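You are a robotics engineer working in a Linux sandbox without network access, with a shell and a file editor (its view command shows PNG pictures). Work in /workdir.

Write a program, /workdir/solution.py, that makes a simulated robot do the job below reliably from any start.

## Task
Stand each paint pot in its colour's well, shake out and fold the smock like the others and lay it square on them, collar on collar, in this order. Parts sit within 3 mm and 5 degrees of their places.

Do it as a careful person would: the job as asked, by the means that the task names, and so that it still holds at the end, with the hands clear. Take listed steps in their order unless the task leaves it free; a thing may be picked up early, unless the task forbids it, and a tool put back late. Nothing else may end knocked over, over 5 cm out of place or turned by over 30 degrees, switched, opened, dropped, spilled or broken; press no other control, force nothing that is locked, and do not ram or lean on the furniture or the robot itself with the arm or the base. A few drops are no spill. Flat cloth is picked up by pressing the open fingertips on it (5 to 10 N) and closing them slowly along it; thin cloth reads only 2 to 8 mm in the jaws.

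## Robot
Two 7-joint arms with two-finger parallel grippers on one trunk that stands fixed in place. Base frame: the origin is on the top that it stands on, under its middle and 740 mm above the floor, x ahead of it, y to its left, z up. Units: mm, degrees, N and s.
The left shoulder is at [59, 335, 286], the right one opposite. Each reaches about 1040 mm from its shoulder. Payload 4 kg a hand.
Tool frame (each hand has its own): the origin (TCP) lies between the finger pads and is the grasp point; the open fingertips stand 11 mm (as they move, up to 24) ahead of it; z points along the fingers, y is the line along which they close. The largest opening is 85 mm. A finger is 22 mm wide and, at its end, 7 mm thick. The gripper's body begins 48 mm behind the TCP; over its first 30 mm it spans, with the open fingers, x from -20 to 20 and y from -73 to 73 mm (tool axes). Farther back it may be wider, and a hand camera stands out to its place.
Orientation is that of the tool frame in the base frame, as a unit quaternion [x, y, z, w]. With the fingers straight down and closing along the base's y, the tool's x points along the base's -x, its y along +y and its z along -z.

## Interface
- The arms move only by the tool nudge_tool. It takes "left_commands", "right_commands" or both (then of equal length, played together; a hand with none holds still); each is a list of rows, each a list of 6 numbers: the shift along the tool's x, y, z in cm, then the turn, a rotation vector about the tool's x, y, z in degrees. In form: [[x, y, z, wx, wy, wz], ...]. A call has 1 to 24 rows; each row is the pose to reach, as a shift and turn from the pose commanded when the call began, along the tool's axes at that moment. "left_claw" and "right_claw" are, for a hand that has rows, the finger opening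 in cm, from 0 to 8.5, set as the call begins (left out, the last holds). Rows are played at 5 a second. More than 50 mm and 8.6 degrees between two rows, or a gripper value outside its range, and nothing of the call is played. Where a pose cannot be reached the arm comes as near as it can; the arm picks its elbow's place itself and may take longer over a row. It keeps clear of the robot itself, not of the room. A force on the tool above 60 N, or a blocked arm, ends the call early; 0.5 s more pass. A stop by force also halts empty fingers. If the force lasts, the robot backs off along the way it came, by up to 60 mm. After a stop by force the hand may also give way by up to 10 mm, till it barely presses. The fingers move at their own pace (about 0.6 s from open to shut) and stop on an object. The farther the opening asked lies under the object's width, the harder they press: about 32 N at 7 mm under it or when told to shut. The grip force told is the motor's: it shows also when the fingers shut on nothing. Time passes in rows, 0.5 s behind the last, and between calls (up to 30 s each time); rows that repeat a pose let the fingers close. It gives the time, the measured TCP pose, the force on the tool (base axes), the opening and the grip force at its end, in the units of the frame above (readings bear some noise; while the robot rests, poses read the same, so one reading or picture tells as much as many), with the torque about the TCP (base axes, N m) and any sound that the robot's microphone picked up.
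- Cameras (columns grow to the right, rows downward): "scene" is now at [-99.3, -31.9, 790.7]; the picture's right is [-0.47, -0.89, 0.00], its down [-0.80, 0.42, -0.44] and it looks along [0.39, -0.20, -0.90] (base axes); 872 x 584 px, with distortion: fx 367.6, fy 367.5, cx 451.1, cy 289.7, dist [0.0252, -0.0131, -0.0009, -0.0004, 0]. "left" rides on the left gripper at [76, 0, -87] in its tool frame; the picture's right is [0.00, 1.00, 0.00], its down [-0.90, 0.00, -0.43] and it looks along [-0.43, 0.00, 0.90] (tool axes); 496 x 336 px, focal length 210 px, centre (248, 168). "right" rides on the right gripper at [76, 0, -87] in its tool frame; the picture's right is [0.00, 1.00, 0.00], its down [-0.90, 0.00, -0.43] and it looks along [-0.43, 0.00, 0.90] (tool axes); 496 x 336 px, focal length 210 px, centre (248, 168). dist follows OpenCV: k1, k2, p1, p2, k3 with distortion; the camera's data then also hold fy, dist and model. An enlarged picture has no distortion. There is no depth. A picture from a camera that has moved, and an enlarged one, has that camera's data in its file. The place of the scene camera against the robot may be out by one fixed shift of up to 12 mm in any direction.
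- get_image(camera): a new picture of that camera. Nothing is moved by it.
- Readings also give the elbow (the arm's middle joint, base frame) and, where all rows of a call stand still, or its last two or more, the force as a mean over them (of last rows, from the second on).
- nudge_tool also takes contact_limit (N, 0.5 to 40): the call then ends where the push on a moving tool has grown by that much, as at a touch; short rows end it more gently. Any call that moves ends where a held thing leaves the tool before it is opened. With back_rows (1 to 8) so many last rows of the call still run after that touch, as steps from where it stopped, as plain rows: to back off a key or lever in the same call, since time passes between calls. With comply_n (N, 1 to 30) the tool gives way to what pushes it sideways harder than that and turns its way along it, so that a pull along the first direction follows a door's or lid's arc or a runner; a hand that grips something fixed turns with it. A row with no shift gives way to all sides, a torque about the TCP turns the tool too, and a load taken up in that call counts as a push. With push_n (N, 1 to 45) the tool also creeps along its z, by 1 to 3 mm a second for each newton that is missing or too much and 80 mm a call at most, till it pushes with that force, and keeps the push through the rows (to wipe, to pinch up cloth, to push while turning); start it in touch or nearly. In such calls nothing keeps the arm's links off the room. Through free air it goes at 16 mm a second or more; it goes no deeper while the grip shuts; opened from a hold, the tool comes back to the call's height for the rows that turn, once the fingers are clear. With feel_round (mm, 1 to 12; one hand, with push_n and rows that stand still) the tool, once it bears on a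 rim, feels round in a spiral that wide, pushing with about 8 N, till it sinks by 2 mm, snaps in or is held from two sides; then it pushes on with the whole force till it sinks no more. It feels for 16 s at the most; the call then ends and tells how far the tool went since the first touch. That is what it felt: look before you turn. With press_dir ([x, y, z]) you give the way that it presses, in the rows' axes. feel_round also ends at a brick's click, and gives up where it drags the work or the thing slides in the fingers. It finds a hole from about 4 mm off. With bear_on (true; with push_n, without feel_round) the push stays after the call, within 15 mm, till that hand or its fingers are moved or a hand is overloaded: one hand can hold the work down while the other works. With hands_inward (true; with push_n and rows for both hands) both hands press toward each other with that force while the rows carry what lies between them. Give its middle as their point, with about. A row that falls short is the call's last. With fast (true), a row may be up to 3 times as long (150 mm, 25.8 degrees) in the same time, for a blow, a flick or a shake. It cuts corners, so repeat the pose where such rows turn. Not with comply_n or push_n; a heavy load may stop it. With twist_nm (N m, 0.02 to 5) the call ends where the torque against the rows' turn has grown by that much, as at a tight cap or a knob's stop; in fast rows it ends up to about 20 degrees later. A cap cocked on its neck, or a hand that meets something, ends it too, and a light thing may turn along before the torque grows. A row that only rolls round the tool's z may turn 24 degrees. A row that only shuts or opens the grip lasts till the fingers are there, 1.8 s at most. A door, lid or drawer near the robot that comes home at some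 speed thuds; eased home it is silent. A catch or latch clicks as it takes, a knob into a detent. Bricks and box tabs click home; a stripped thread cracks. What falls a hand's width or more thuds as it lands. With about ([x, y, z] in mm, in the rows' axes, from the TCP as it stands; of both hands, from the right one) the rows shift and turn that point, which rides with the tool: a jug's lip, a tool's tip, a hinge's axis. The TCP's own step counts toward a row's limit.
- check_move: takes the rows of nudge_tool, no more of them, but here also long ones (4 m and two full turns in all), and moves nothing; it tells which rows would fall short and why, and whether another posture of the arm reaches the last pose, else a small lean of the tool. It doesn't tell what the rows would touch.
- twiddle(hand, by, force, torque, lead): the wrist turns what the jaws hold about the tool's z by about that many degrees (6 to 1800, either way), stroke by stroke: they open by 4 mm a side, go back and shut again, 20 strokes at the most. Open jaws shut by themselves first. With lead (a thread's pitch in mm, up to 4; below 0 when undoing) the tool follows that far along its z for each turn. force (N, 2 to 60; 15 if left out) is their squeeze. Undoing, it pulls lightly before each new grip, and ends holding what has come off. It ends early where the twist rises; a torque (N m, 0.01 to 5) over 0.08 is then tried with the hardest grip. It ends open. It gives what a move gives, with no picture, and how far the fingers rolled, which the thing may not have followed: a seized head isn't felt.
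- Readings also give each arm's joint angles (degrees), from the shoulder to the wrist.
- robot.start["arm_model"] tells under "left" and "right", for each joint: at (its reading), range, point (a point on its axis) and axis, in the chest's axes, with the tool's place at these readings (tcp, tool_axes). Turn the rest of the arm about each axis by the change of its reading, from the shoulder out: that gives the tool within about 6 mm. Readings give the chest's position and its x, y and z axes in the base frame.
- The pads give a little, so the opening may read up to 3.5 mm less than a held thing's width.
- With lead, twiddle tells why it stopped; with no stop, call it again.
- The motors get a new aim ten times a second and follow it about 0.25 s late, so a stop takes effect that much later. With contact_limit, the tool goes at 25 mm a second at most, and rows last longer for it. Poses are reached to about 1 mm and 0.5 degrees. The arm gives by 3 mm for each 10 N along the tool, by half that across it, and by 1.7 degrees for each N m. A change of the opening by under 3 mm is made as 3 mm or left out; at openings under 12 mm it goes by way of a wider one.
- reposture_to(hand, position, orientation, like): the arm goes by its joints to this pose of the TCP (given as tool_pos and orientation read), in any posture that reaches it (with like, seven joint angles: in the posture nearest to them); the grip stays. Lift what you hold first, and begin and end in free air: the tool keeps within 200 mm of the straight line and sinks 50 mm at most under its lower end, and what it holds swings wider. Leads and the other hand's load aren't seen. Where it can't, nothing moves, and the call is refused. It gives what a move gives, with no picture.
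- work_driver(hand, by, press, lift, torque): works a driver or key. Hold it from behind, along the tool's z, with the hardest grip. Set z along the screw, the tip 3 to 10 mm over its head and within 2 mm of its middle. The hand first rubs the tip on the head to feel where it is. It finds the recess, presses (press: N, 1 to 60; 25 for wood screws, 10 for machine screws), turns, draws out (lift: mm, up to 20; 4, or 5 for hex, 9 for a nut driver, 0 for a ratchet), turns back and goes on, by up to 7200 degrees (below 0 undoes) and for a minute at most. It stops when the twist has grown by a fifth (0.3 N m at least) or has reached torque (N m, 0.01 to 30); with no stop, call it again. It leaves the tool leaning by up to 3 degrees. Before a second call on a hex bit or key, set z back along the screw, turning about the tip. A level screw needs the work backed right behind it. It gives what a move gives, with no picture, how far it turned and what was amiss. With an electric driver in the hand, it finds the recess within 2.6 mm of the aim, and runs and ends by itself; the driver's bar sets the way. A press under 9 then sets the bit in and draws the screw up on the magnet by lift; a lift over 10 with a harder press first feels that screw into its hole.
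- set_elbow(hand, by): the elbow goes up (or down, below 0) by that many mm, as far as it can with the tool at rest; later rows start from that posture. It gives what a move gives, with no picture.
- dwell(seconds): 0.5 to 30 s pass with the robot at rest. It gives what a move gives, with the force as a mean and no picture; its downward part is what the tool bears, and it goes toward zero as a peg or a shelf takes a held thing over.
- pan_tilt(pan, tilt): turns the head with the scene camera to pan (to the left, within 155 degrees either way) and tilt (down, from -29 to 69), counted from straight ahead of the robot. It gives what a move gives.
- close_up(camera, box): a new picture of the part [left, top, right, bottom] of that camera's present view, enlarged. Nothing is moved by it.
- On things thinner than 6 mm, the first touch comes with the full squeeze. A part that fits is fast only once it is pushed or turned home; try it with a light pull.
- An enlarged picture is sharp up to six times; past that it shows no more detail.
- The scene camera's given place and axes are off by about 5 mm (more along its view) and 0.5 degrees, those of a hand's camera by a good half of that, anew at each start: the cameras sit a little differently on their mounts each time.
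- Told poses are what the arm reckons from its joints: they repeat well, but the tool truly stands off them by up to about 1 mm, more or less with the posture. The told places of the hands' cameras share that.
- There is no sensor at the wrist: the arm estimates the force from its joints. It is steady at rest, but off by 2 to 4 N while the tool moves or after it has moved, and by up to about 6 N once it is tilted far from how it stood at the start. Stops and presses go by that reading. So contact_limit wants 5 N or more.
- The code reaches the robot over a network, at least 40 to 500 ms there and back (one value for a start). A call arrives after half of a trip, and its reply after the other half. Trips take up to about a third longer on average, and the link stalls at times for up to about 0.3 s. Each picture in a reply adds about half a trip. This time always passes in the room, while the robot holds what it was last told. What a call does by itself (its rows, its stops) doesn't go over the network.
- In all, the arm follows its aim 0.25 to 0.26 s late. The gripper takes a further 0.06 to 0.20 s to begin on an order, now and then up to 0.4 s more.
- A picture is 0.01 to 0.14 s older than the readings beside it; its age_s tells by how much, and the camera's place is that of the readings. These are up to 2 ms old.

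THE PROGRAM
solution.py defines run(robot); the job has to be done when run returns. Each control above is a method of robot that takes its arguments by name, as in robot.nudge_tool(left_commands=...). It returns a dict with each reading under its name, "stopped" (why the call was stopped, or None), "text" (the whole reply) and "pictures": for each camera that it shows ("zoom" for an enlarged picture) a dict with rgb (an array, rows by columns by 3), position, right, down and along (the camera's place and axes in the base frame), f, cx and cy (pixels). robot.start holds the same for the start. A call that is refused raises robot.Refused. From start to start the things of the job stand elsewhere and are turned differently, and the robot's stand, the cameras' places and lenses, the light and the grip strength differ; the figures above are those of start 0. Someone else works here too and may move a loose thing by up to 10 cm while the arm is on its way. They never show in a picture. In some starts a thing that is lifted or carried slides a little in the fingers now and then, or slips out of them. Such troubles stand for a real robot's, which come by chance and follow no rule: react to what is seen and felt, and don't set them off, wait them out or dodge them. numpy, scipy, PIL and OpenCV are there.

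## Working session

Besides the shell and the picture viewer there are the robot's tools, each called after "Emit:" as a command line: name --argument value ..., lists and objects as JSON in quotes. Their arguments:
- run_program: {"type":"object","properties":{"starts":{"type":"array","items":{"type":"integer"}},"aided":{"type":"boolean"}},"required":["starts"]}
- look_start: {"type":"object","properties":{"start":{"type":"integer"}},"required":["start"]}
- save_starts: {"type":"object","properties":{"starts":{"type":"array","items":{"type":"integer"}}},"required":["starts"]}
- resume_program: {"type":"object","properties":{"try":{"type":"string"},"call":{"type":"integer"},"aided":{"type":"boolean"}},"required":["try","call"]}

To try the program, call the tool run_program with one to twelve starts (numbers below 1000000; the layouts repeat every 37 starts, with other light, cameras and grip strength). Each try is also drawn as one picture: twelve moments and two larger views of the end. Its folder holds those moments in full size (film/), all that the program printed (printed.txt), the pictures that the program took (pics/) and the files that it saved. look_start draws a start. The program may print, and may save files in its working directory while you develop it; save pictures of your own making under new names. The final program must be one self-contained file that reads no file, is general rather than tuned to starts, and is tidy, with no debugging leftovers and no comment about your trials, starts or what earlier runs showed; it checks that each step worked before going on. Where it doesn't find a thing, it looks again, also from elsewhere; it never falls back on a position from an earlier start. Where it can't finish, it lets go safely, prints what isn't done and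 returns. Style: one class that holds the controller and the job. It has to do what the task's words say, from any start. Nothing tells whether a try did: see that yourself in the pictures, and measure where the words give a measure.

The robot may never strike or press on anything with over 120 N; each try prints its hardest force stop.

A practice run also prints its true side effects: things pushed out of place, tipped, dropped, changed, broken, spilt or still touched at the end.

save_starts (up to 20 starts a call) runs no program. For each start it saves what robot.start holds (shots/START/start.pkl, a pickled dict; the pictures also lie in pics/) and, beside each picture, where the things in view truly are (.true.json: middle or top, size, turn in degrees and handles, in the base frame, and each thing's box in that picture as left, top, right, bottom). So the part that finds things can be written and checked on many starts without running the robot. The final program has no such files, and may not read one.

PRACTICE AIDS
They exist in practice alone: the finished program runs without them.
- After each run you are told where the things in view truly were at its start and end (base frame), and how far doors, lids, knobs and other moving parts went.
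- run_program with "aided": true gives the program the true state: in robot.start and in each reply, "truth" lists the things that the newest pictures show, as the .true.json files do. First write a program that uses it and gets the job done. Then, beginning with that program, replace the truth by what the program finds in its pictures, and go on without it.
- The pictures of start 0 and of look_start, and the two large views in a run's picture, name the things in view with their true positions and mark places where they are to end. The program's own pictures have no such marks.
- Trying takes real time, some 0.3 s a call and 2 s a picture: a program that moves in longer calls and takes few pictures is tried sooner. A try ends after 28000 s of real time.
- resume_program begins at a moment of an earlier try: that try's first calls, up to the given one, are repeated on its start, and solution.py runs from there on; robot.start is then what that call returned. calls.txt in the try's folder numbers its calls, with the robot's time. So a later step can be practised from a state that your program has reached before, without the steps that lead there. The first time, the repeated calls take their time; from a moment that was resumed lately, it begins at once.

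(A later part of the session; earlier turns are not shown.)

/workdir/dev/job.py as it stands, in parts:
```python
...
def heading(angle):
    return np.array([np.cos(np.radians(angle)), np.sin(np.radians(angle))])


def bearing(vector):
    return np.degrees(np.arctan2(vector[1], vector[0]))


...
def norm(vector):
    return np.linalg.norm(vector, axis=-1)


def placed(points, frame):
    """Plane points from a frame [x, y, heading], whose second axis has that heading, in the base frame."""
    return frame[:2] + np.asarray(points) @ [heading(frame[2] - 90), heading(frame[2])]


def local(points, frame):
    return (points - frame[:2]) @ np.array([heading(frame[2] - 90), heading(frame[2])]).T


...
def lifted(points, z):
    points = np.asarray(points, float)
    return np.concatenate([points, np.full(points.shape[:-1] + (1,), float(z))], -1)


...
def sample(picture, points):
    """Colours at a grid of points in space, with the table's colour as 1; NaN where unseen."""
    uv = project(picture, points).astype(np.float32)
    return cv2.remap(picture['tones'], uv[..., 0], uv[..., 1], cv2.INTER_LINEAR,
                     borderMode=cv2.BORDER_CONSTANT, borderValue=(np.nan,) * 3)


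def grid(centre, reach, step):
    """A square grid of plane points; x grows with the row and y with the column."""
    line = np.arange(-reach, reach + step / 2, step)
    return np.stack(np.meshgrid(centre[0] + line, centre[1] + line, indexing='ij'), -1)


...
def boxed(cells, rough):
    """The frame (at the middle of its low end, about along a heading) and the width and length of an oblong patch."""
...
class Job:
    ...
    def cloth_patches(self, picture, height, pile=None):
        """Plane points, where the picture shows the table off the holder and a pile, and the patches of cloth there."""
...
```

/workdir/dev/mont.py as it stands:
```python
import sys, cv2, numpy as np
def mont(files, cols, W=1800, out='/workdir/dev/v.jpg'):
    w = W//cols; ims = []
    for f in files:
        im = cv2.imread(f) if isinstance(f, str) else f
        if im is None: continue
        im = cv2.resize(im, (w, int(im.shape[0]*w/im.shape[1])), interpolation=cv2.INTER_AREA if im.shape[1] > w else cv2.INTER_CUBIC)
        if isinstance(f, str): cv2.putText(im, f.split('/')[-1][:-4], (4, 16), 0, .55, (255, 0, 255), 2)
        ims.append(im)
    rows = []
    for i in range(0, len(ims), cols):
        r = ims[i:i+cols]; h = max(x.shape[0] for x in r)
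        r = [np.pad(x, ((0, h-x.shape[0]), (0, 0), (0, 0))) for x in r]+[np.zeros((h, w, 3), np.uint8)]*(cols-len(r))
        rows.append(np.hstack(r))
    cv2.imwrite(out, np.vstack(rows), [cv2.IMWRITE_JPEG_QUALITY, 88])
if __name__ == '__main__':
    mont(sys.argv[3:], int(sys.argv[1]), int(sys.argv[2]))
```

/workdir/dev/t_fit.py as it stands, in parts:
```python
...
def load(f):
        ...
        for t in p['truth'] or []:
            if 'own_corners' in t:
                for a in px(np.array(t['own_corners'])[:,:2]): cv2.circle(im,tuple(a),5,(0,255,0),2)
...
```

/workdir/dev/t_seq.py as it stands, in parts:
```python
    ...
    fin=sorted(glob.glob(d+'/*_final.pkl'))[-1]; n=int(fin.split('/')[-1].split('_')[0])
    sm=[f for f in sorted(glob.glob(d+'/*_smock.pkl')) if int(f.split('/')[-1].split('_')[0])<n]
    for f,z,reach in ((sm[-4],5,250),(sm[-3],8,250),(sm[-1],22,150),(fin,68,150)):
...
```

View /workdir/runs/041_start34/film.png

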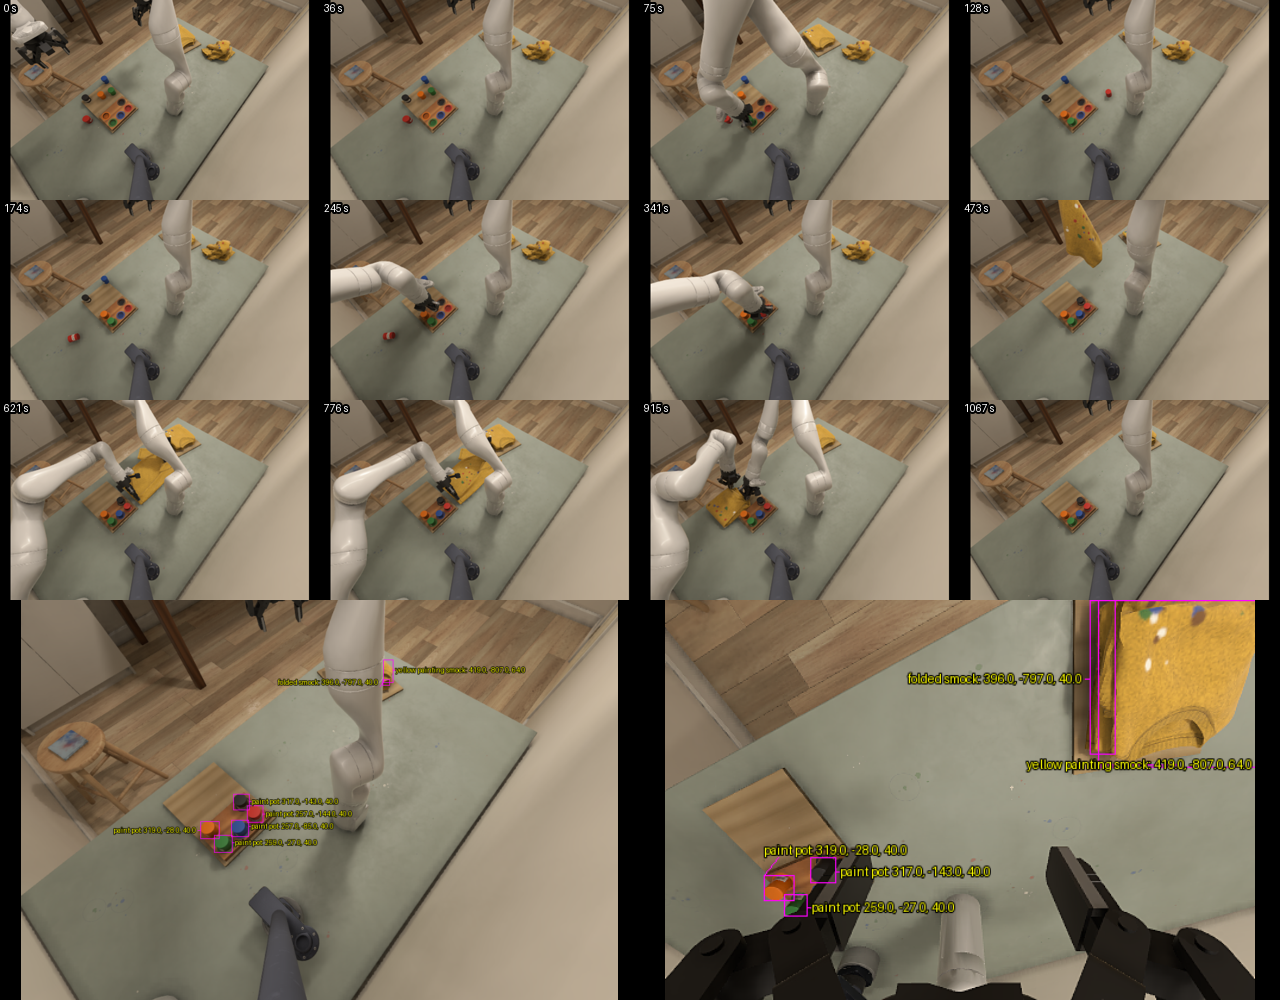

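```bash
cd /workdir/dev; cat > t_holder.py <<'E'
from t_fit import *
import re
for d in sys.argv[1:]:
  prev=None
  for f in sorted(glob.glob('/workdir/runs/'+d+'/[0-9]*.pkl')):
    p=pickle.load(open(f,'rb'))
    pots=np.array([t['centre'][:2] for t in p['truth'] or [] if t['name']=='paint pot'])
    if len(pots)==5:
        m=pots.mean(0)
        if prev is None or norm(m-prev[0])>1.2: print(f[14:],np.round(m,1).tolist(),'after',prev[1][-14:] if prev else '')
        prev=(m,f)
E
python t_holder.py 041_start6 041_start22 041_start24 041_start28 041_start8 041_start11 041_start20 041_start34 041_start1; python show.py 5 1900 '041_start6/*_smock'
```

```text
041_start6/157_pile.pkl [189.6, 67.8] after 
041_start6/239_tail.pkl [188.6, 63.0] after /229_smock.pkl
041_start6/265_tail.pkl [182.8, 49.0] after /255_smock.pkl
041_start6/294_smock.pkl [183.2, 50.2] after /282_smock.pkl
041_start6/306_smock.pkl [181.2, 55.6] after /294_smock.pkl
041_start6/344_smock.pkl [179.6, 52.2] after /334_smock.pkl
041_start22/193_pile.pkl [178.0, -84.0] after 
041_start22/475_tail.pkl [187.4, -93.0] after /464_smock.pkl
041_start24/150_pile.pkl [186.8, 68.6] after 
041_start24/290_final.pkl [188.2, 68.0] after /274_smock.pkl
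041_start28/180_pile.pkl [188.8, 69.4] after 
041_start28/312_final.pkl [191.4, 70.0] after /296_smock.pkl
041_start8/156_pile.pkl [184.4, -85.8] after 
041_start11/196_pile.pkl [180.6, 15.6] after 
041_start20/149_pile.pkl [183.4, 165.0] after 
041_start34/214_pile.pkl [281.8, -85.6] after 
041_start1/132_pile.pkl [282.4, 15.0] after 
```

View /workdir/dev/v.jpg

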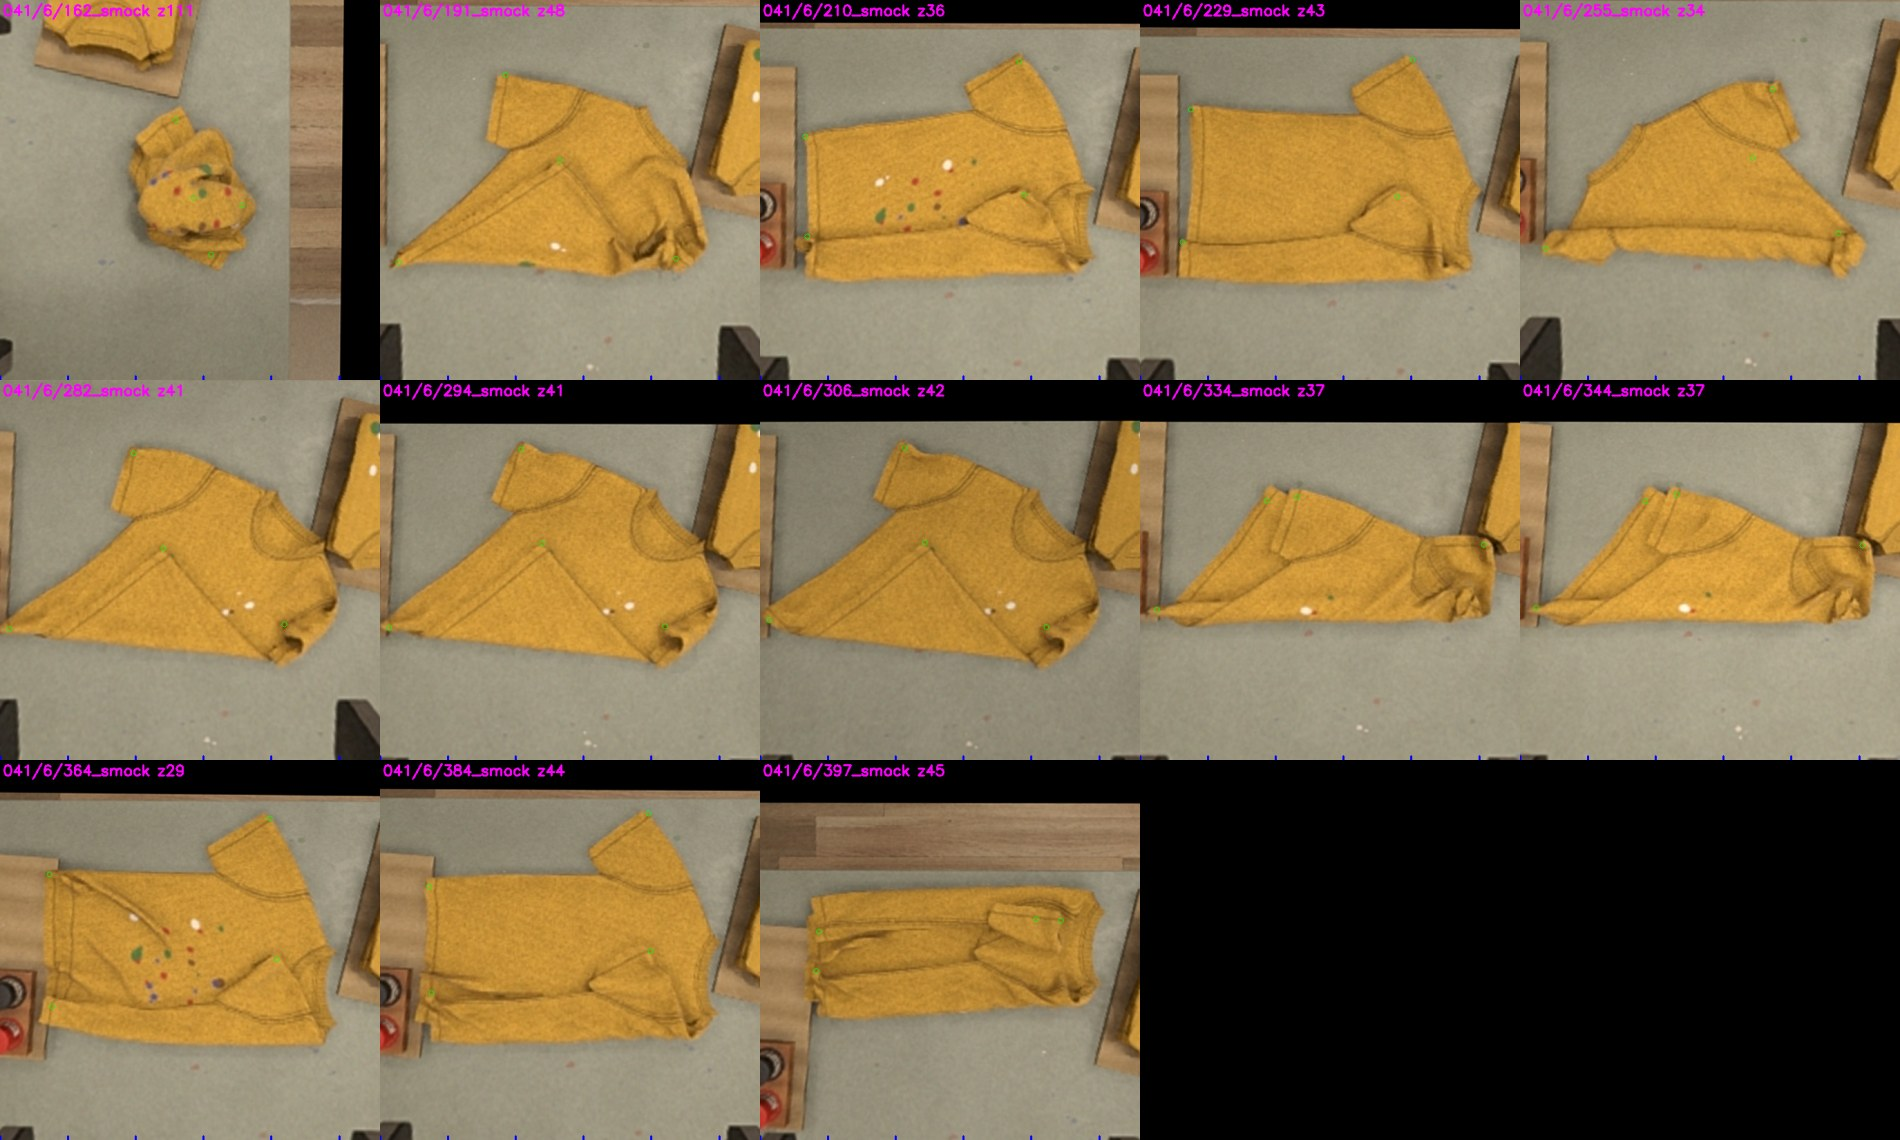

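```bash
cd /workdir/dev; cat > t_flaps.py <<'E'
"""true flap widths and neck place at the last lay, the strip, the package and on the pile"""
from t_fit import *
def edge(flat,y,s): 
    return (s*flat[abs(flat[:,1]-y)<12,0]).max()
for pat in sys.argv[1:]:
 for fin in sorted(glob.glob(f'/workdir/runs/{pat}/*_final.pkl')):
    d=fin.rsplit('/',1)[0]; n=int(fin.split('/')[-1].split('_')[0])
    sm=[f for f in sorted(glob.glob(d+'/*_smock.pkl')) if int(f.split('/')[-1].split('_')[0])<n]
    out=fin[14:-10].ljust(16)
    for kind,f,z in (('lay',sm[-4],5),('strip',sm[-3],8),('pack',sm[-1],22),('pile',fin,68)):
        j,p=load(f)
        points,known,patches=j.cloth_patches(p,z,None if f==fin else p['pile'])
        cells=points[patches[0]]
        t=[t for t in p['truth'] if 'own_corners' in t][0]
        hem=np.array(t['own_corners'])[:2,:2]; neck=np.array(t['neck'][:2])
        if kind=='lay':
            a=min(np.arange(-12,12.1,.5)+bearing(-j.forward),key=lambda a:np.percentile(cells@heading(a),99)-cells.mean(0)@heading(a))
            fr=np.r_[0,0,a+90]
        elif kind=='pile':
            ms=[m for m in glob.glob(d+'/memo_*') if int(m.split('_')[-1][:-4])<n]
            fr=pickle.load(open(max(ms,key=lambda m:int(m.split('_')[-1][:-4])),'rb'))['pile']
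        else: fr=boxed(cells,bearing(-j.leftward))[0]
        flat=local(cells,fr); hem=local(hem,fr); neck=local(neck,fr); hem=hem[np.argsort(-hem[:,0])]
        y0=flat[:,1].min()
        if kind=='lay': out+=' | flap %3.0f neck %3.0f'%(edge(flat,y0+25,1)-hem[0,0],edge(flat,neck[1]-70,1)-neck[0])
        if kind=='strip': out+=' | flaps n %3.0f f %3.0f w %3.0f %3.0f %3.0f neck n %3.0f f %3.0f'%(edge(flat,25,1)-hem[0,0],edge(flat,25,-1)+hem[1,0],*[edge(flat,y,1)+edge(flat,y,-1) for y in (25,215,350)],edge(flat,350,1)-neck[0],edge(flat,350,-1)+neck[0])
        if kind=='pack': out+=' | hem %3.0f %3.0f neck %3.0f'%(hem[0,0],hem[1,0],neck[0]-(edge(flat,20,1)-edge(flat,20,-1))/2)
        if kind=='pile': out+=' | hem %4.0f %4.0f neck %3.0f %3.0f top %.0f'%(hem[0,0],hem[1,0],*neck,t['top_z'])
    print(out)
E
python t_flaps.py '041_*' '040_*' 2>&1 | tail -30
```

```text
041_start1/265   | flap  45 neck  90 | flaps n  42 f  74 w 172 178 182 neck n 102 f  80 | hem  66   9 neck -17 | hem   48  -95 neck  27 103 top 86
041_start11/368  | flap  33 neck  81 | flaps n  36 f  72 w 171 177 165 neck n  81 f  84 | hem  51 -30 neck   1 | hem   31  -93 neck  -9 102 top 91
041_start19/303  | flap  50 neck  88 | flaps n  51 f  67 w 171 177 180 neck n  93 f  87 | hem  35 -18 neck -12 | hem   67  -86 neck  21 100 top 89
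041_start20/287  | flap  50 neck  90 | flaps n  48 f  64 w 171 165 156 neck n  89 f  67 | hem  54 -29 neck  -4 | hem   22  -87 neck  10 -27 top 121
041_start20/445  | flap  56 neck 105 | flaps n  56 f  54 w 180 171 168 neck n 110 f  58 | hem  52 -25 neck -46 | hem   64  -92 neck  61 104 top 83
041_start22/325  | flap  44 neck  79 | flaps n  43 f  75 w 174 183 180 neck n  81 f  99 | hem  58 -15 neck  -7 | hem   22  -98 neck  17 120 top 89
041_start24/290  | flap  53 neck  80 | flaps n  57 f  66 w 174 179 177 neck n  89 f  88 | hem  22 -46 neck   9 | hem   64  -51 neck -14 111 top 86
041_start28/312  | flap  39 neck  91 | flaps n  40 f  67 w 172 183 185 neck n  98 f  86 | hem  41 -16 neck -12 | hem   67  -62 neck  23  98 top 89
041_start34/456  | flap  47 neck  93 | flaps n  49 f  51 w 175 171 177 neck n  92 f  86 | hem  10 -48 neck   4 | hem   70  -16 neck  -7 105 top 89
041_start4/426   | flap  60 neck  81 | flaps n  62 f  62 w 174 183 177 neck n  82 f  95 | hem  33 -18 neck  -3 | hem   52 -106 neck  20 105 top 86
041_start8/287   | flap  53 neck  84 | flaps n  54 f  74 w 180 183 177 neck n  86 f  91 | hem  58 -22 neck  -6 | hem   62  -91 neck  26  93 top 85
041_start9/265   | flap  46 neck  86 | flaps n  46 f  62 w 168 174 174 neck n  87 f  87 | hem  26 -36 neck   4 | hem   34  -52 neck   1 105 top 85
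040_start1/266   | flap  51 neck  77 | flaps n  49 f  64 w 183 189 186 neck n  76 f 110 | hem  34 -47 neck  23 | hem   76  -57 neck -17  95 top 84
040_start19/301  | flap  47 neck  88 | flaps n  48 f  56 w 177 180 180 neck n  94 f  86 | hem  26 -28 neck   4 | hem   67  -57 neck  -2 103 top 87
040_start22/364  | flap  46 neck  93 | flaps n  42 f  40 w 195 201 186 neck n  99 f  87 | hem  94 -63 neck -15 | hem  101  -94 neck  66 125 top 85
Traceback (most recent call last):
  File "/workdir/dev/t_flaps.py", line 26, in <module>
    if kind=='strip': out+=' | flaps n %3.0f f %3.0f w %3.0f %3.0f %3.0f neck n %3.0f f %3.0f'%(edge(flat,25,1)-hem[0,0],edge(flat,25,-1)+hem[1,0],*[edge(flat,y,1)+edge(flat,y,-1) for y in (25,215,350)],edge(flat,350,1)-neck[0],edge(flat,350,-1)+neck[0])
                                                                                                                                                     ~~~~^^^^^^^^^^
  File "/workdir/dev/t_flaps.py", line 4, in edge
    return (s*flat[abs(flat[:,1]-y)<12,0]).max()
           ~~~~~~~~~~~~~~~~~~~~~~~~~~~~~~~~~~~^^
ValueError: zero-size array to reduction operation maximum which has no identity
```

```bash
cd /workdir/dev; cat > t_collar.py <<'E'
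from t_fit import *
def finals(pats):
  for pat in pats:
    for fin in sorted(glob.glob(f'/workdir/runs/{pat}/*_final.pkl')):
        d=fin.rsplit('/',1)[0]; n=int(fin.split('/')[-1].split('_')[0])
        ms=[m for m in glob.glob(d+'/memo_*') if int(m.split('_')[-1][:-4])<n]
        fr=pickle.load(open(max(ms,key=lambda m:int(m.split('_')[-1][:-4])),'rb'))['pile']
        j,p=load(fin)
        t=[t for t in p['truth'] if 'own_corners' in t][0]
        yield fin[14:-10],j,p,fr,local(np.array(t['neck'][:2]),fr)
if __name__=='__main__':
    acc=[]
    for name,j,p,fr,neck in finals(['041_*']):
        if '20/' in name: continue
        acc.append(np.nan_to_num(sample(p,lifted(placed(grid(neck-[0,30],100,.5),fr),68))))
    im=np.clip(np.mean(acc,0)*140,0,255).astype(np.uint8)[...,::-1].transpose(1,0,2).copy()
    im=cv2.resize(im,(802,802))
    for a in np.linspace(0,np.pi,21):
        q=np.array([60*np.cos(a),-64*np.sin(a)+2])
        cv2.circle(im,(int(401+4*q[0]),int(401+4*(q[1]+30))),2,(0,0,255),-1)
    cv2.imwrite('v.jpg',im)
E
python t_collar.py
```

```text
(no output)
```

View /workdir/dev/v.jpg

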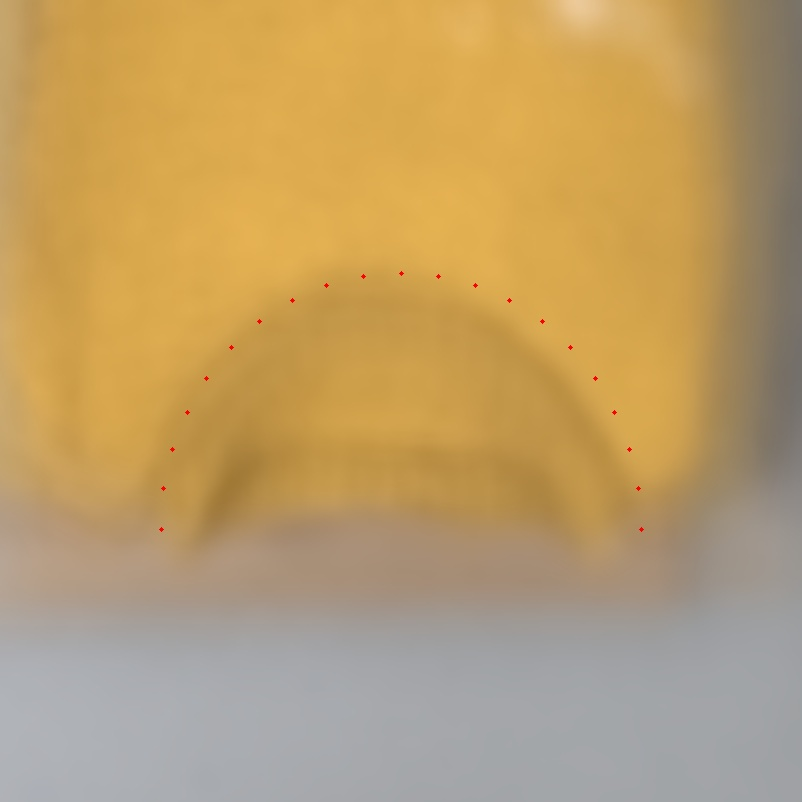

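```bash
cd /workdir && wc -l src/*.py && cat src/a_head.py
```

```text
  337 src/a_head.py
  287 src/b_core.py
  384 src/c_pots.py
  496 src/d_cloth.py
    9 src/z_note.py
 1513 total
"""Stand the paint pots in their wells, then shake out, fold and stack the smock.

Lengths are in mm and angles in degrees, in the robot's base frame. A hand pose is
[x, y, z, yaw, lean x, lean y]: the point of the shut fingertips, the heading of the
camera side with the fingers down, and the way the fingers then swing from the vertical.
"""
import itertools

import cv2
import numpy as np
from scipy.interpolate import CubicHermiteSpline
from scipy.optimize import least_squares
from scipy.spatial.transform import Rotation

HANDS = ('left', 'right')
OTHER = {'left': 'right', 'right': 'left'}

# The robot
UPPER_ARM, FOREARM, WRIST_TO_TIP, TCP_TO_TIP, PAD_TO_TIP = 421, 314, 334, 24, 12
CAMERA_FROM_TIP = np.array([76., 0., -111.])
HAND_BALLS = np.array([[0, 0, -20, 22], [0, 0, -60, 40], [0, 0, -110, 42], [72, 0, -111, 32], [45, 0, -160, 50]])
ARM_RADIUS, ARM_GAP = 48, 45
CLEAR_ROWS = 0.57   # share of a hand camera's rows that the fingers never cover

# The pots and their holder
COLOURS = ('red', 'orange', 'green', 'blue', 'black')
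POT_RADIUS, POT_HEIGHT, LID_RADIUS, LID_HEIGHT = 17.5, 45, 18.7, 10.5
HOLE_RADIUS, RING_RADIUS, BOARD_TOP, WELL_FLOOR, HOLDER_TOP = 18.2, 24, 9, 17.5, 27
HOLDER = np.array([176, 120])
PAD_HEIGHT = 39     # where the pads grip a standing pot, over its foot
CARRY_HEIGHT = 105

# The smocks. Points on one are given from the middle of its hem: to the side, then toward the collar.
HALF_OUTLINE = np.array([[0, 0], [160, 0], [158, 255], [190, 228], [245, 300], [140, 373], [52, 422], [0, 412]])
FOLDED, PILE_BOARD, PILE_TOP = np.array([189, 229]), np.array([220, 270]), 51
PACKAGE = np.array([180, 211])  # the size to fold to: it spreads to that of the others when it is laid on them
ATTEMPTS = 4
SLEEVE_GRIP = 195   # how far to the side a sleeve is pinched


def heading(angle):
    return np.array([np.cos(np.radians(angle)), np.sin(np.radians(angle))])


def bearing(vector):
    return np.degrees(np.arctan2(vector[1], vector[0]))


def wrap(angle):
    return (angle + 180) % 360 - 180


def across(vector):
    return np.array([-vector[1], vector[0]])


def norm(vector):
    return np.linalg.norm(vector, axis=-1)


def placed(points, frame):
    """Plane points from a frame [x, y, heading], whose second axis has that heading, in the base frame."""
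    return frame[:2] + np.asarray(points) @ [heading(frame[2] - 90), heading(frame[2])]


def local(points, frame):
    return (points - frame[:2]) @ np.array([heading(frame[2] - 90), heading(frame[2])]).T


def pose(point, z, yaw, lean=(0, 0)):
    return np.array([point[0], point[1], z, yaw, lean[0], lean[1]], float)


def swing(lean):
    return Rotation.from_rotvec([lean[1], -lean[0], 0], degrees=True).as_matrix()


def axes(p):
    """The tool's axes at a pose, as the columns of a matrix."""
    c, s = heading(p[3])
    return swing(p[4:]) @ np.array([[c, s, 0], [s, -c, 0], [0, 0, -1]])


def pose_of(tip, frame):
    """The pose with these tool axes and this fingertip point."""
    flat = norm(frame[:2, 2])
    lean = frame[:2, 2] / max(flat, 1e-9) * np.degrees(np.arctan2(flat, -frame[2, 2]))
    return pose(tip, tip[2], bearing(swing(lean).T @ frame[:, 0]), lean)


def lifted(points, z):
    points = np.asarray(points, float)
    return np.concatenate([points, np.full(points.shape[:-1] + (1,), float(z))], -1)


def project(picture, points):
    """Pixel places of points in space; far outside the picture for those it can't show."""
    rays = np.asarray(points, float) - picture['position']
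    depth = np.maximum(rays @ picture['along'], 1e-3)
    x, y = rays @ picture['right'] / depth, rays @ picture['down'] / depth
    r2 = np.minimum(x * x + y * y, 3)
    k1, k2, p1, p2, k3 = picture.get('dist', np.zeros(5))
    gain = 1 + k1 * r2 + k2 * r2 ** 2 + k3 * r2 ** 3
    x, y = np.clip(x, -5, 5), np.clip(y, -5, 5)
    x, y = x * gain + 2 * p1 * x * y + p2 * (r2 + 2 * x * x), y * gain + p1 * (r2 + 2 * y * y) + 2 * p2 * x * y
    return np.stack([picture['cx'] + picture['f'] * x, picture['cy'] + picture.get('fy', picture['f']) * y], -1)


def sample(picture, points):
    """Colours at a grid of points in space, with the table's colour as 1; NaN where unseen."""
    uv = project(picture, points).astype(np.float32)
    return cv2.remap(picture['tones'], uv[..., 0], uv[..., 1], cv2.INTER_LINEAR,
                     borderMode=cv2.BORDER_CONSTANT, borderValue=(np.nan,) * 3)


def grid(centre, reach, step):
    """A square grid of plane points; x grows with the row and y with the column."""
    line = np.arange(-reach, reach + step / 2, step)
    return np.stack(np.meshgrid(centre[0] + line, centre[1] + line, indexing='ij'), -1)


def coloured(tones, name):
    """Mask of the samples that have a material's colour."""
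    r, g, b = np.moveaxis(tones, -1, 0)
    if name == 'red':
        return (g < 0.5 * r) & (b < 0.55 * r) & (b > 0.7 * g) & (r > 0.35)
    if name == 'orange':
        return (g < 0.64 * r) & (b < 0.34 * r) & (b < 0.68 * g) & (r > 0.45)
    if name == 'green':
        return (r < 0.82 * g) & (b < 0.8 * g) & (g > 0.2)
    if name == 'blue':
        return (r < 0.72 * b) & (g < 0.76 * b) & (b > 0.35)
    if name == 'black':
        return (r < 0.58) & (g < 0.48) & (b < 0.52) & (np.ptp(tones, axis=-1) < 0.16)
    if name == 'beech':
        return (g > 0.53 * r) & (g < 0.72 * r) & (b >= 0.34 * r) & (b < 0.58 * r) & (r > 0.7)
    if name == 'wood':
        return (g > 0.53 * r) & (g < 0.88 * r) & (b >= 0.34 * r) & (b < 0.78 * r)
    return (abs(r - g) < 0.04 * g) & (abs(b - g) < 0.08 * g) & (g > 0.45)


def disc(radius):
    line = np.arange(-int(radius), int(radius) + 1)
    return (np.hypot(line[:, None], line) <= radius).astype(np.uint8)


def tidy(mask, close, opening):
    """Bridges gaps and drops specks of these radii (in cells)."""
    mask = cv2.morphologyEx(mask.astype(np.uint8), cv2.MORPH_CLOSE, disc(close))
    return cv2.morphologyEx(mask, cv2.MORPH_OPEN, disc(opening)) > 0


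def yellow(tones):
    """Mask of the cloth in a grid of colours; against wood it has to be the stronger in colour."""
    r, g, b = np.moveaxis(tones, -1, 0)
    strength = 1 - 2 * b / (r + g + 1e-3)
    wood = cv2.dilate(tidy((strength > 0.16) & (strength < 0.45), 0, 3).astype(np.uint8), disc(3))
    return (strength > 0.31 + 0.16 * wood) & (g > 0.64 * r) & (g < 0.98 * r) & (r > 0.2)


def blobs(mask):
    """The connected parts of a mask, with their holes filled, the largest first."""
    outlines = cv2.findContours(mask.astype(np.uint8), cv2.RETR_EXTERNAL, cv2.CHAIN_APPROX_NONE)[0]
    outlines = sorted(outlines, key=cv2.contourArea, reverse=True)[:8]
    return [cv2.drawContours(np.zeros(mask.shape, np.uint8), [o], 0, 1, -1) > 0 for o in outlines]


def rim(mask):
    return mask & (cv2.erode(mask.astype(np.uint8), disc(1)) == 0)


def climb(score, starts, steps, halvings=4):
    """The best of some rows of parameters, improved in ever smaller steps, and its score."""
    starts = np.asarray(starts, float)
    best = starts[score(starts).argmax()]
    moves = np.array(list(itertools.product((0, -1, 1), repeat=len(best)))) * steps
    for _ in range(60):
        scores = score(best + moves)
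        best = best + moves[scores.argmax()]
        if scores.argmax() == 0:
            moves, halvings = moves / 2, halvings - 1
            if halvings < 0:
                break
    return best, scores.max()


def contrast(picture, points, normals, palest=np.inf):
    """How clearly the picture shows an edge along each row of points in space, where the inside isn't too pale."""
    steps = [norm(np.log((sample(picture, points + gap * normals) + 0.05)
                         / (sample(picture, points - gap * normals) + 0.05))) for gap in (0.4, 1, 2.5)]
    inside = sample(picture, points - 1.5 * normals).min(-1) < palest
    return (inside * np.tanh(np.nan_to_num(steps) * 1.5)).mean((0, 2))


def fit_circle(picture, guess, reach, radii, free_height=False):
    """Middle and contrast of level circles about one point within reach of a guess."""
    normals = np.tile(lifted(heading(np.arange(0, 360, 7.5)).T, 0), (len(radii), 1))
    outline = np.repeat(radii, 48)[:, None] * normals
    return climb(lambda middles: contrast(picture, middles[:, None] + outline, normals),
                 lifted(grid(guess, reach, 1).reshape(-1, 2), guess[2]), [0.5, 0.5, 4 * free_height])


def fit_held_pot(picture, foot, frame):
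    """Shift (along x and z of a frame) from its expected foot, and contrast, of a pot that is gripped along y."""
    lid, base = (lifted(heading(angles).T, 0) for angles in (np.r_[130:231:5], np.r_[-50:51:5]))
    outline = np.vstack([LID_RADIUS * lid + [0, 0, POT_HEIGHT - 0.5], POT_RADIUS * base + [0, 0, 0.5]]) @ frame.T
    normals = np.vstack([lid, base]) @ frame.T

    def score(shifts):
        points = foot + (shifts @ frame[:, ::2].T)[:, None] + outline
        return contrast(picture, points, normals, 0.6) - abs(shifts) @ [1 / 100, 1 / 45]

    return climb(score, list(itertools.product(range(-9, 10), range(-14, 10))), [0.5, 0.5])


def fit_lying_pot(picture, guess):
    """Middle, heading of the lid and contrast of a lying pot that is seen from above."""
    along = np.linspace(-POT_HEIGHT / 2 + 2, POT_HEIGHT / 2 - 1.5, 16)
    radii = np.where(along > POT_HEIGHT / 2 - LID_HEIGHT, LID_RADIUS, POT_RADIUS)
    arc = heading(np.linspace(25, 155, 8)).T
    outline = np.vstack([np.c_[along, side * radii, 0 * along + 2, np.tile([0, side, 0], (16, 1))] for side in (-1, 1)]
                        + [np.c_[np.full(8, end * POT_HEIGHT / 2), radius * arc, np.tile([end, 0, 0], (8, 1))]
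                           for end, radius in ((-1, POT_RADIUS - 1), (1, LID_RADIUS - 1))])

    def score(pots):
        turns = Rotation.from_euler('z', pots[:, 3:], degrees=True).as_matrix().transpose(0, 2, 1)
        return contrast(picture, pots[:, None, :3] + outline[:, :3] @ turns, outline[:, 3:] @ turns)

    starts = [[*point, LID_RADIUS, angle] for point in grid(guess, 6, 3).reshape(-1, 2) for angle in range(0, 180, 9)]
    first = climb(score, starts, [1, 1, 3, 3])
    return max(first, climb(score, [first[0] + [0, 0, 0, 180]], [1, 1, 3, 3]), key=lambda fit: fit[1])


def smock_distance(points):
    """How far points in a smock's own frame lie outside (or, below 0, inside) its flat outline."""
    points = np.stack([abs(points[..., 0]), points[..., 1]], -1)[..., None, :]
    starts, edges = HALF_OUTLINE[:-1], np.diff(HALF_OUTLINE, axis=0)
    offsets = points - starts
    shares = np.clip((offsets * edges).sum(-1) / (edges ** 2).sum(-1), 0, 1)
    rising = offsets[..., 1] / np.where(edges[:, 1], edges[:, 1], 1e-9)
    crossings = ((rising >= 0) & (rising < 1) & (rising * edges[:, 0] > offsets[..., 0])).sum(-1)
    return norm(offsets - shares[..., None] * edges).min(-1) * (1 - 2 * (crossings % 2))


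def mirrored(points, offset, angle):
    """Plane points mirrored in the line that lies this far along a heading, and their distance past it."""
    normal = np.moveaxis(heading(angle), 0, -1)
    past = (points * normal).sum(-1) - offset
    return points - 2 * past[..., None] * normal, past


def fit_smock(outline, creases):
    """Fits a smock with one fold to outline points; gives its frame, the fold (offset, heading) and the misfit."""
    middle = outline.mean(0)
    outline = outline[::max(1, len(outline) // 110)] - middle
    distances = smock_distance(grid((0, 230), 600, 3)).astype(np.float32)

    def score(shapes):
        x, y, turn, offset, angle = shapes.T[..., None]
        images, past = mirrored(outline, offset, angle)
        c, s = heading(turn)
        layers = []
        for dx, dy in ((p[..., 0] - x, p[..., 1] - y) for p in (outline, images)):
            row, column = (((600 + d) / 3).astype(np.float32) for d in (dx * s - dy * c, dx * c + dy * s))
            layers.append(cv2.remap(distances, column, row, cv2.INTER_LINEAR, borderMode=cv2.BORDER_REPLICATE))
        return -np.minimum(abs(np.maximum(np.minimum(*layers), past)), 22).mean(-1)

    fits = []
    for offset, angle in creases:
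        offset -= middle @ heading(angle)
        for sector in range(0, 360, 60):
            starts = [[*(heading(angle) * (offset - depth) + heading(angle + 90) * aside), turn, offset, angle]
                      for turn in range(sector, sector + 60, 6) for depth in range(0, 240, 15) for aside in range(-60, 61, 20)]
            fits.append(climb(score, starts, [6, 6, 3, 4, 2], 2))
    (x, y, turn, offset, angle), fit = max(fits, key=lambda fit: fit[1])
    return np.r_[middle + [x, y] - 230 * heading(turn), turn], (offset + middle @ heading(angle), angle), -fit


def long_sides(cells):
    """The three longest straight sides of a patch's hull, each as offset and outward heading."""
    hull = cv2.approxPolyDP(cv2.convexHull(cells.astype(np.float32)), 10, True)[:, 0].astype(float)
    sides = sorted(zip(hull, np.roll(hull, -1, 0)), key=lambda side: -norm(side[1] - side[0]))[:3]
    angles = [bearing(b - a) + 90 * np.sign(across(b - a) @ (a - cells.mean(0))) for a, b in sides]
    return [(a @ heading(angle), angle) for (a, _), angle in zip(sides, angles)]


def outline_of(points, known, cloth):
    """The points round a patch, but for those where it goes on out of sight."""
    row, column = cv2.findContours(cloth.astype(np.uint8), cv2.RETR_EXTERNAL, cv2.CHAIN_APPROX_NONE)[0][0][:, 0, ::-1].T
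    clear = cv2.erode(known.astype(np.uint8), disc(2))[row, column] > 0
    return points[row[clear], column[clear]]


def seams(picture, frame):
    """How much a folded smock shows of the dark lines of a neckband at the end that its frame points to."""
    tones = sample(picture, lifted(placed(grid((0, 0), 45, 1) * [1, 0.6] + [0, 68], frame), PILE_TOP))
    light = cv2.blur(np.nan_to_num(tones[..., 0]), (1, 5))
    lines = cv2.morphologyEx(light, cv2.MORPH_BLACKHAT, np.ones((1, 13), np.uint8))
    plain = cv2.erode(yellow(tones).astype(np.uint8), disc(6))
    return (plain * lines).mean()


def body_tones(picture, frame, side):
    """Colours over the part of a spread smock's body that stays bare when its other side is folded in."""
    return sample(picture, lifted(placed((grid((0, 0), 1, 1 / 30) * [60, 95] + [70, 135]) * [side, 1], frame), 8))


def painted(tones):
    """Whether cloth shows the paint spots of a smock's front."""
    r, g, b = np.moveaxis(tones, -1, 0)
    return ((g < 0.62 * r) | (g > r) | (b > 0.62 * g)).sum() > 35


def wrinkles(tones):
    """How strongly creases shade the cloth, in percent."""
    light = np.log(np.nan_to_num(tones[..., 0], nan=1) + 0.02)
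    return 100 * np.percentile(abs(cv2.GaussianBlur(light, (0, 0), 1.5) - cv2.GaussianBlur(light, (0, 0), 6)), 98)


def steered(first, last, side):
    """Frames that take a board, pushed square on a long edge, as near to a frame as gentle bends allow."""
    way = last[:2] - first[:2]
    normals = [side * heading(frame[2] + 90) for frame in (first, last)]
    straight, length = bearing(sum(normals)), norm(way)
    end = first[:2] + length * heading(straight + np.clip(wrap(bearing(way) - straight), -length / 45, length / 45))
    curve = CubicHermiteSpline([0, 1], [first[:2], end], length * np.array(normals))
    return [np.r_[curve(share), wrap(bearing(side * curve(share, 1)) - 90)] for share in np.linspace(0, 1, int(length / 48) + 2)]


def boxed(cells, rough):
    """The frame (at the middle of its low end, about along a heading) and the width and length of an oblong patch."""
    angle = rough + (cv2.minAreaRect(cells.astype(np.float32))[2] - rough + 45) % 90 - 45
    flat = local(cells, np.r_[0, 0, angle])
    low, high = np.percentile(flat[:, 0], [2, 98])
    middle, width = (low + high) / 2, (high - low) / 0.96
    end = flat[abs(flat[:, 0] - middle) < 20, 1].min(initial=flat[:, 1].mean())
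    return np.r_[placed([middle, end], np.r_[0, 0, angle]), angle], np.array([width, flat[:, 1].max() - end])
```

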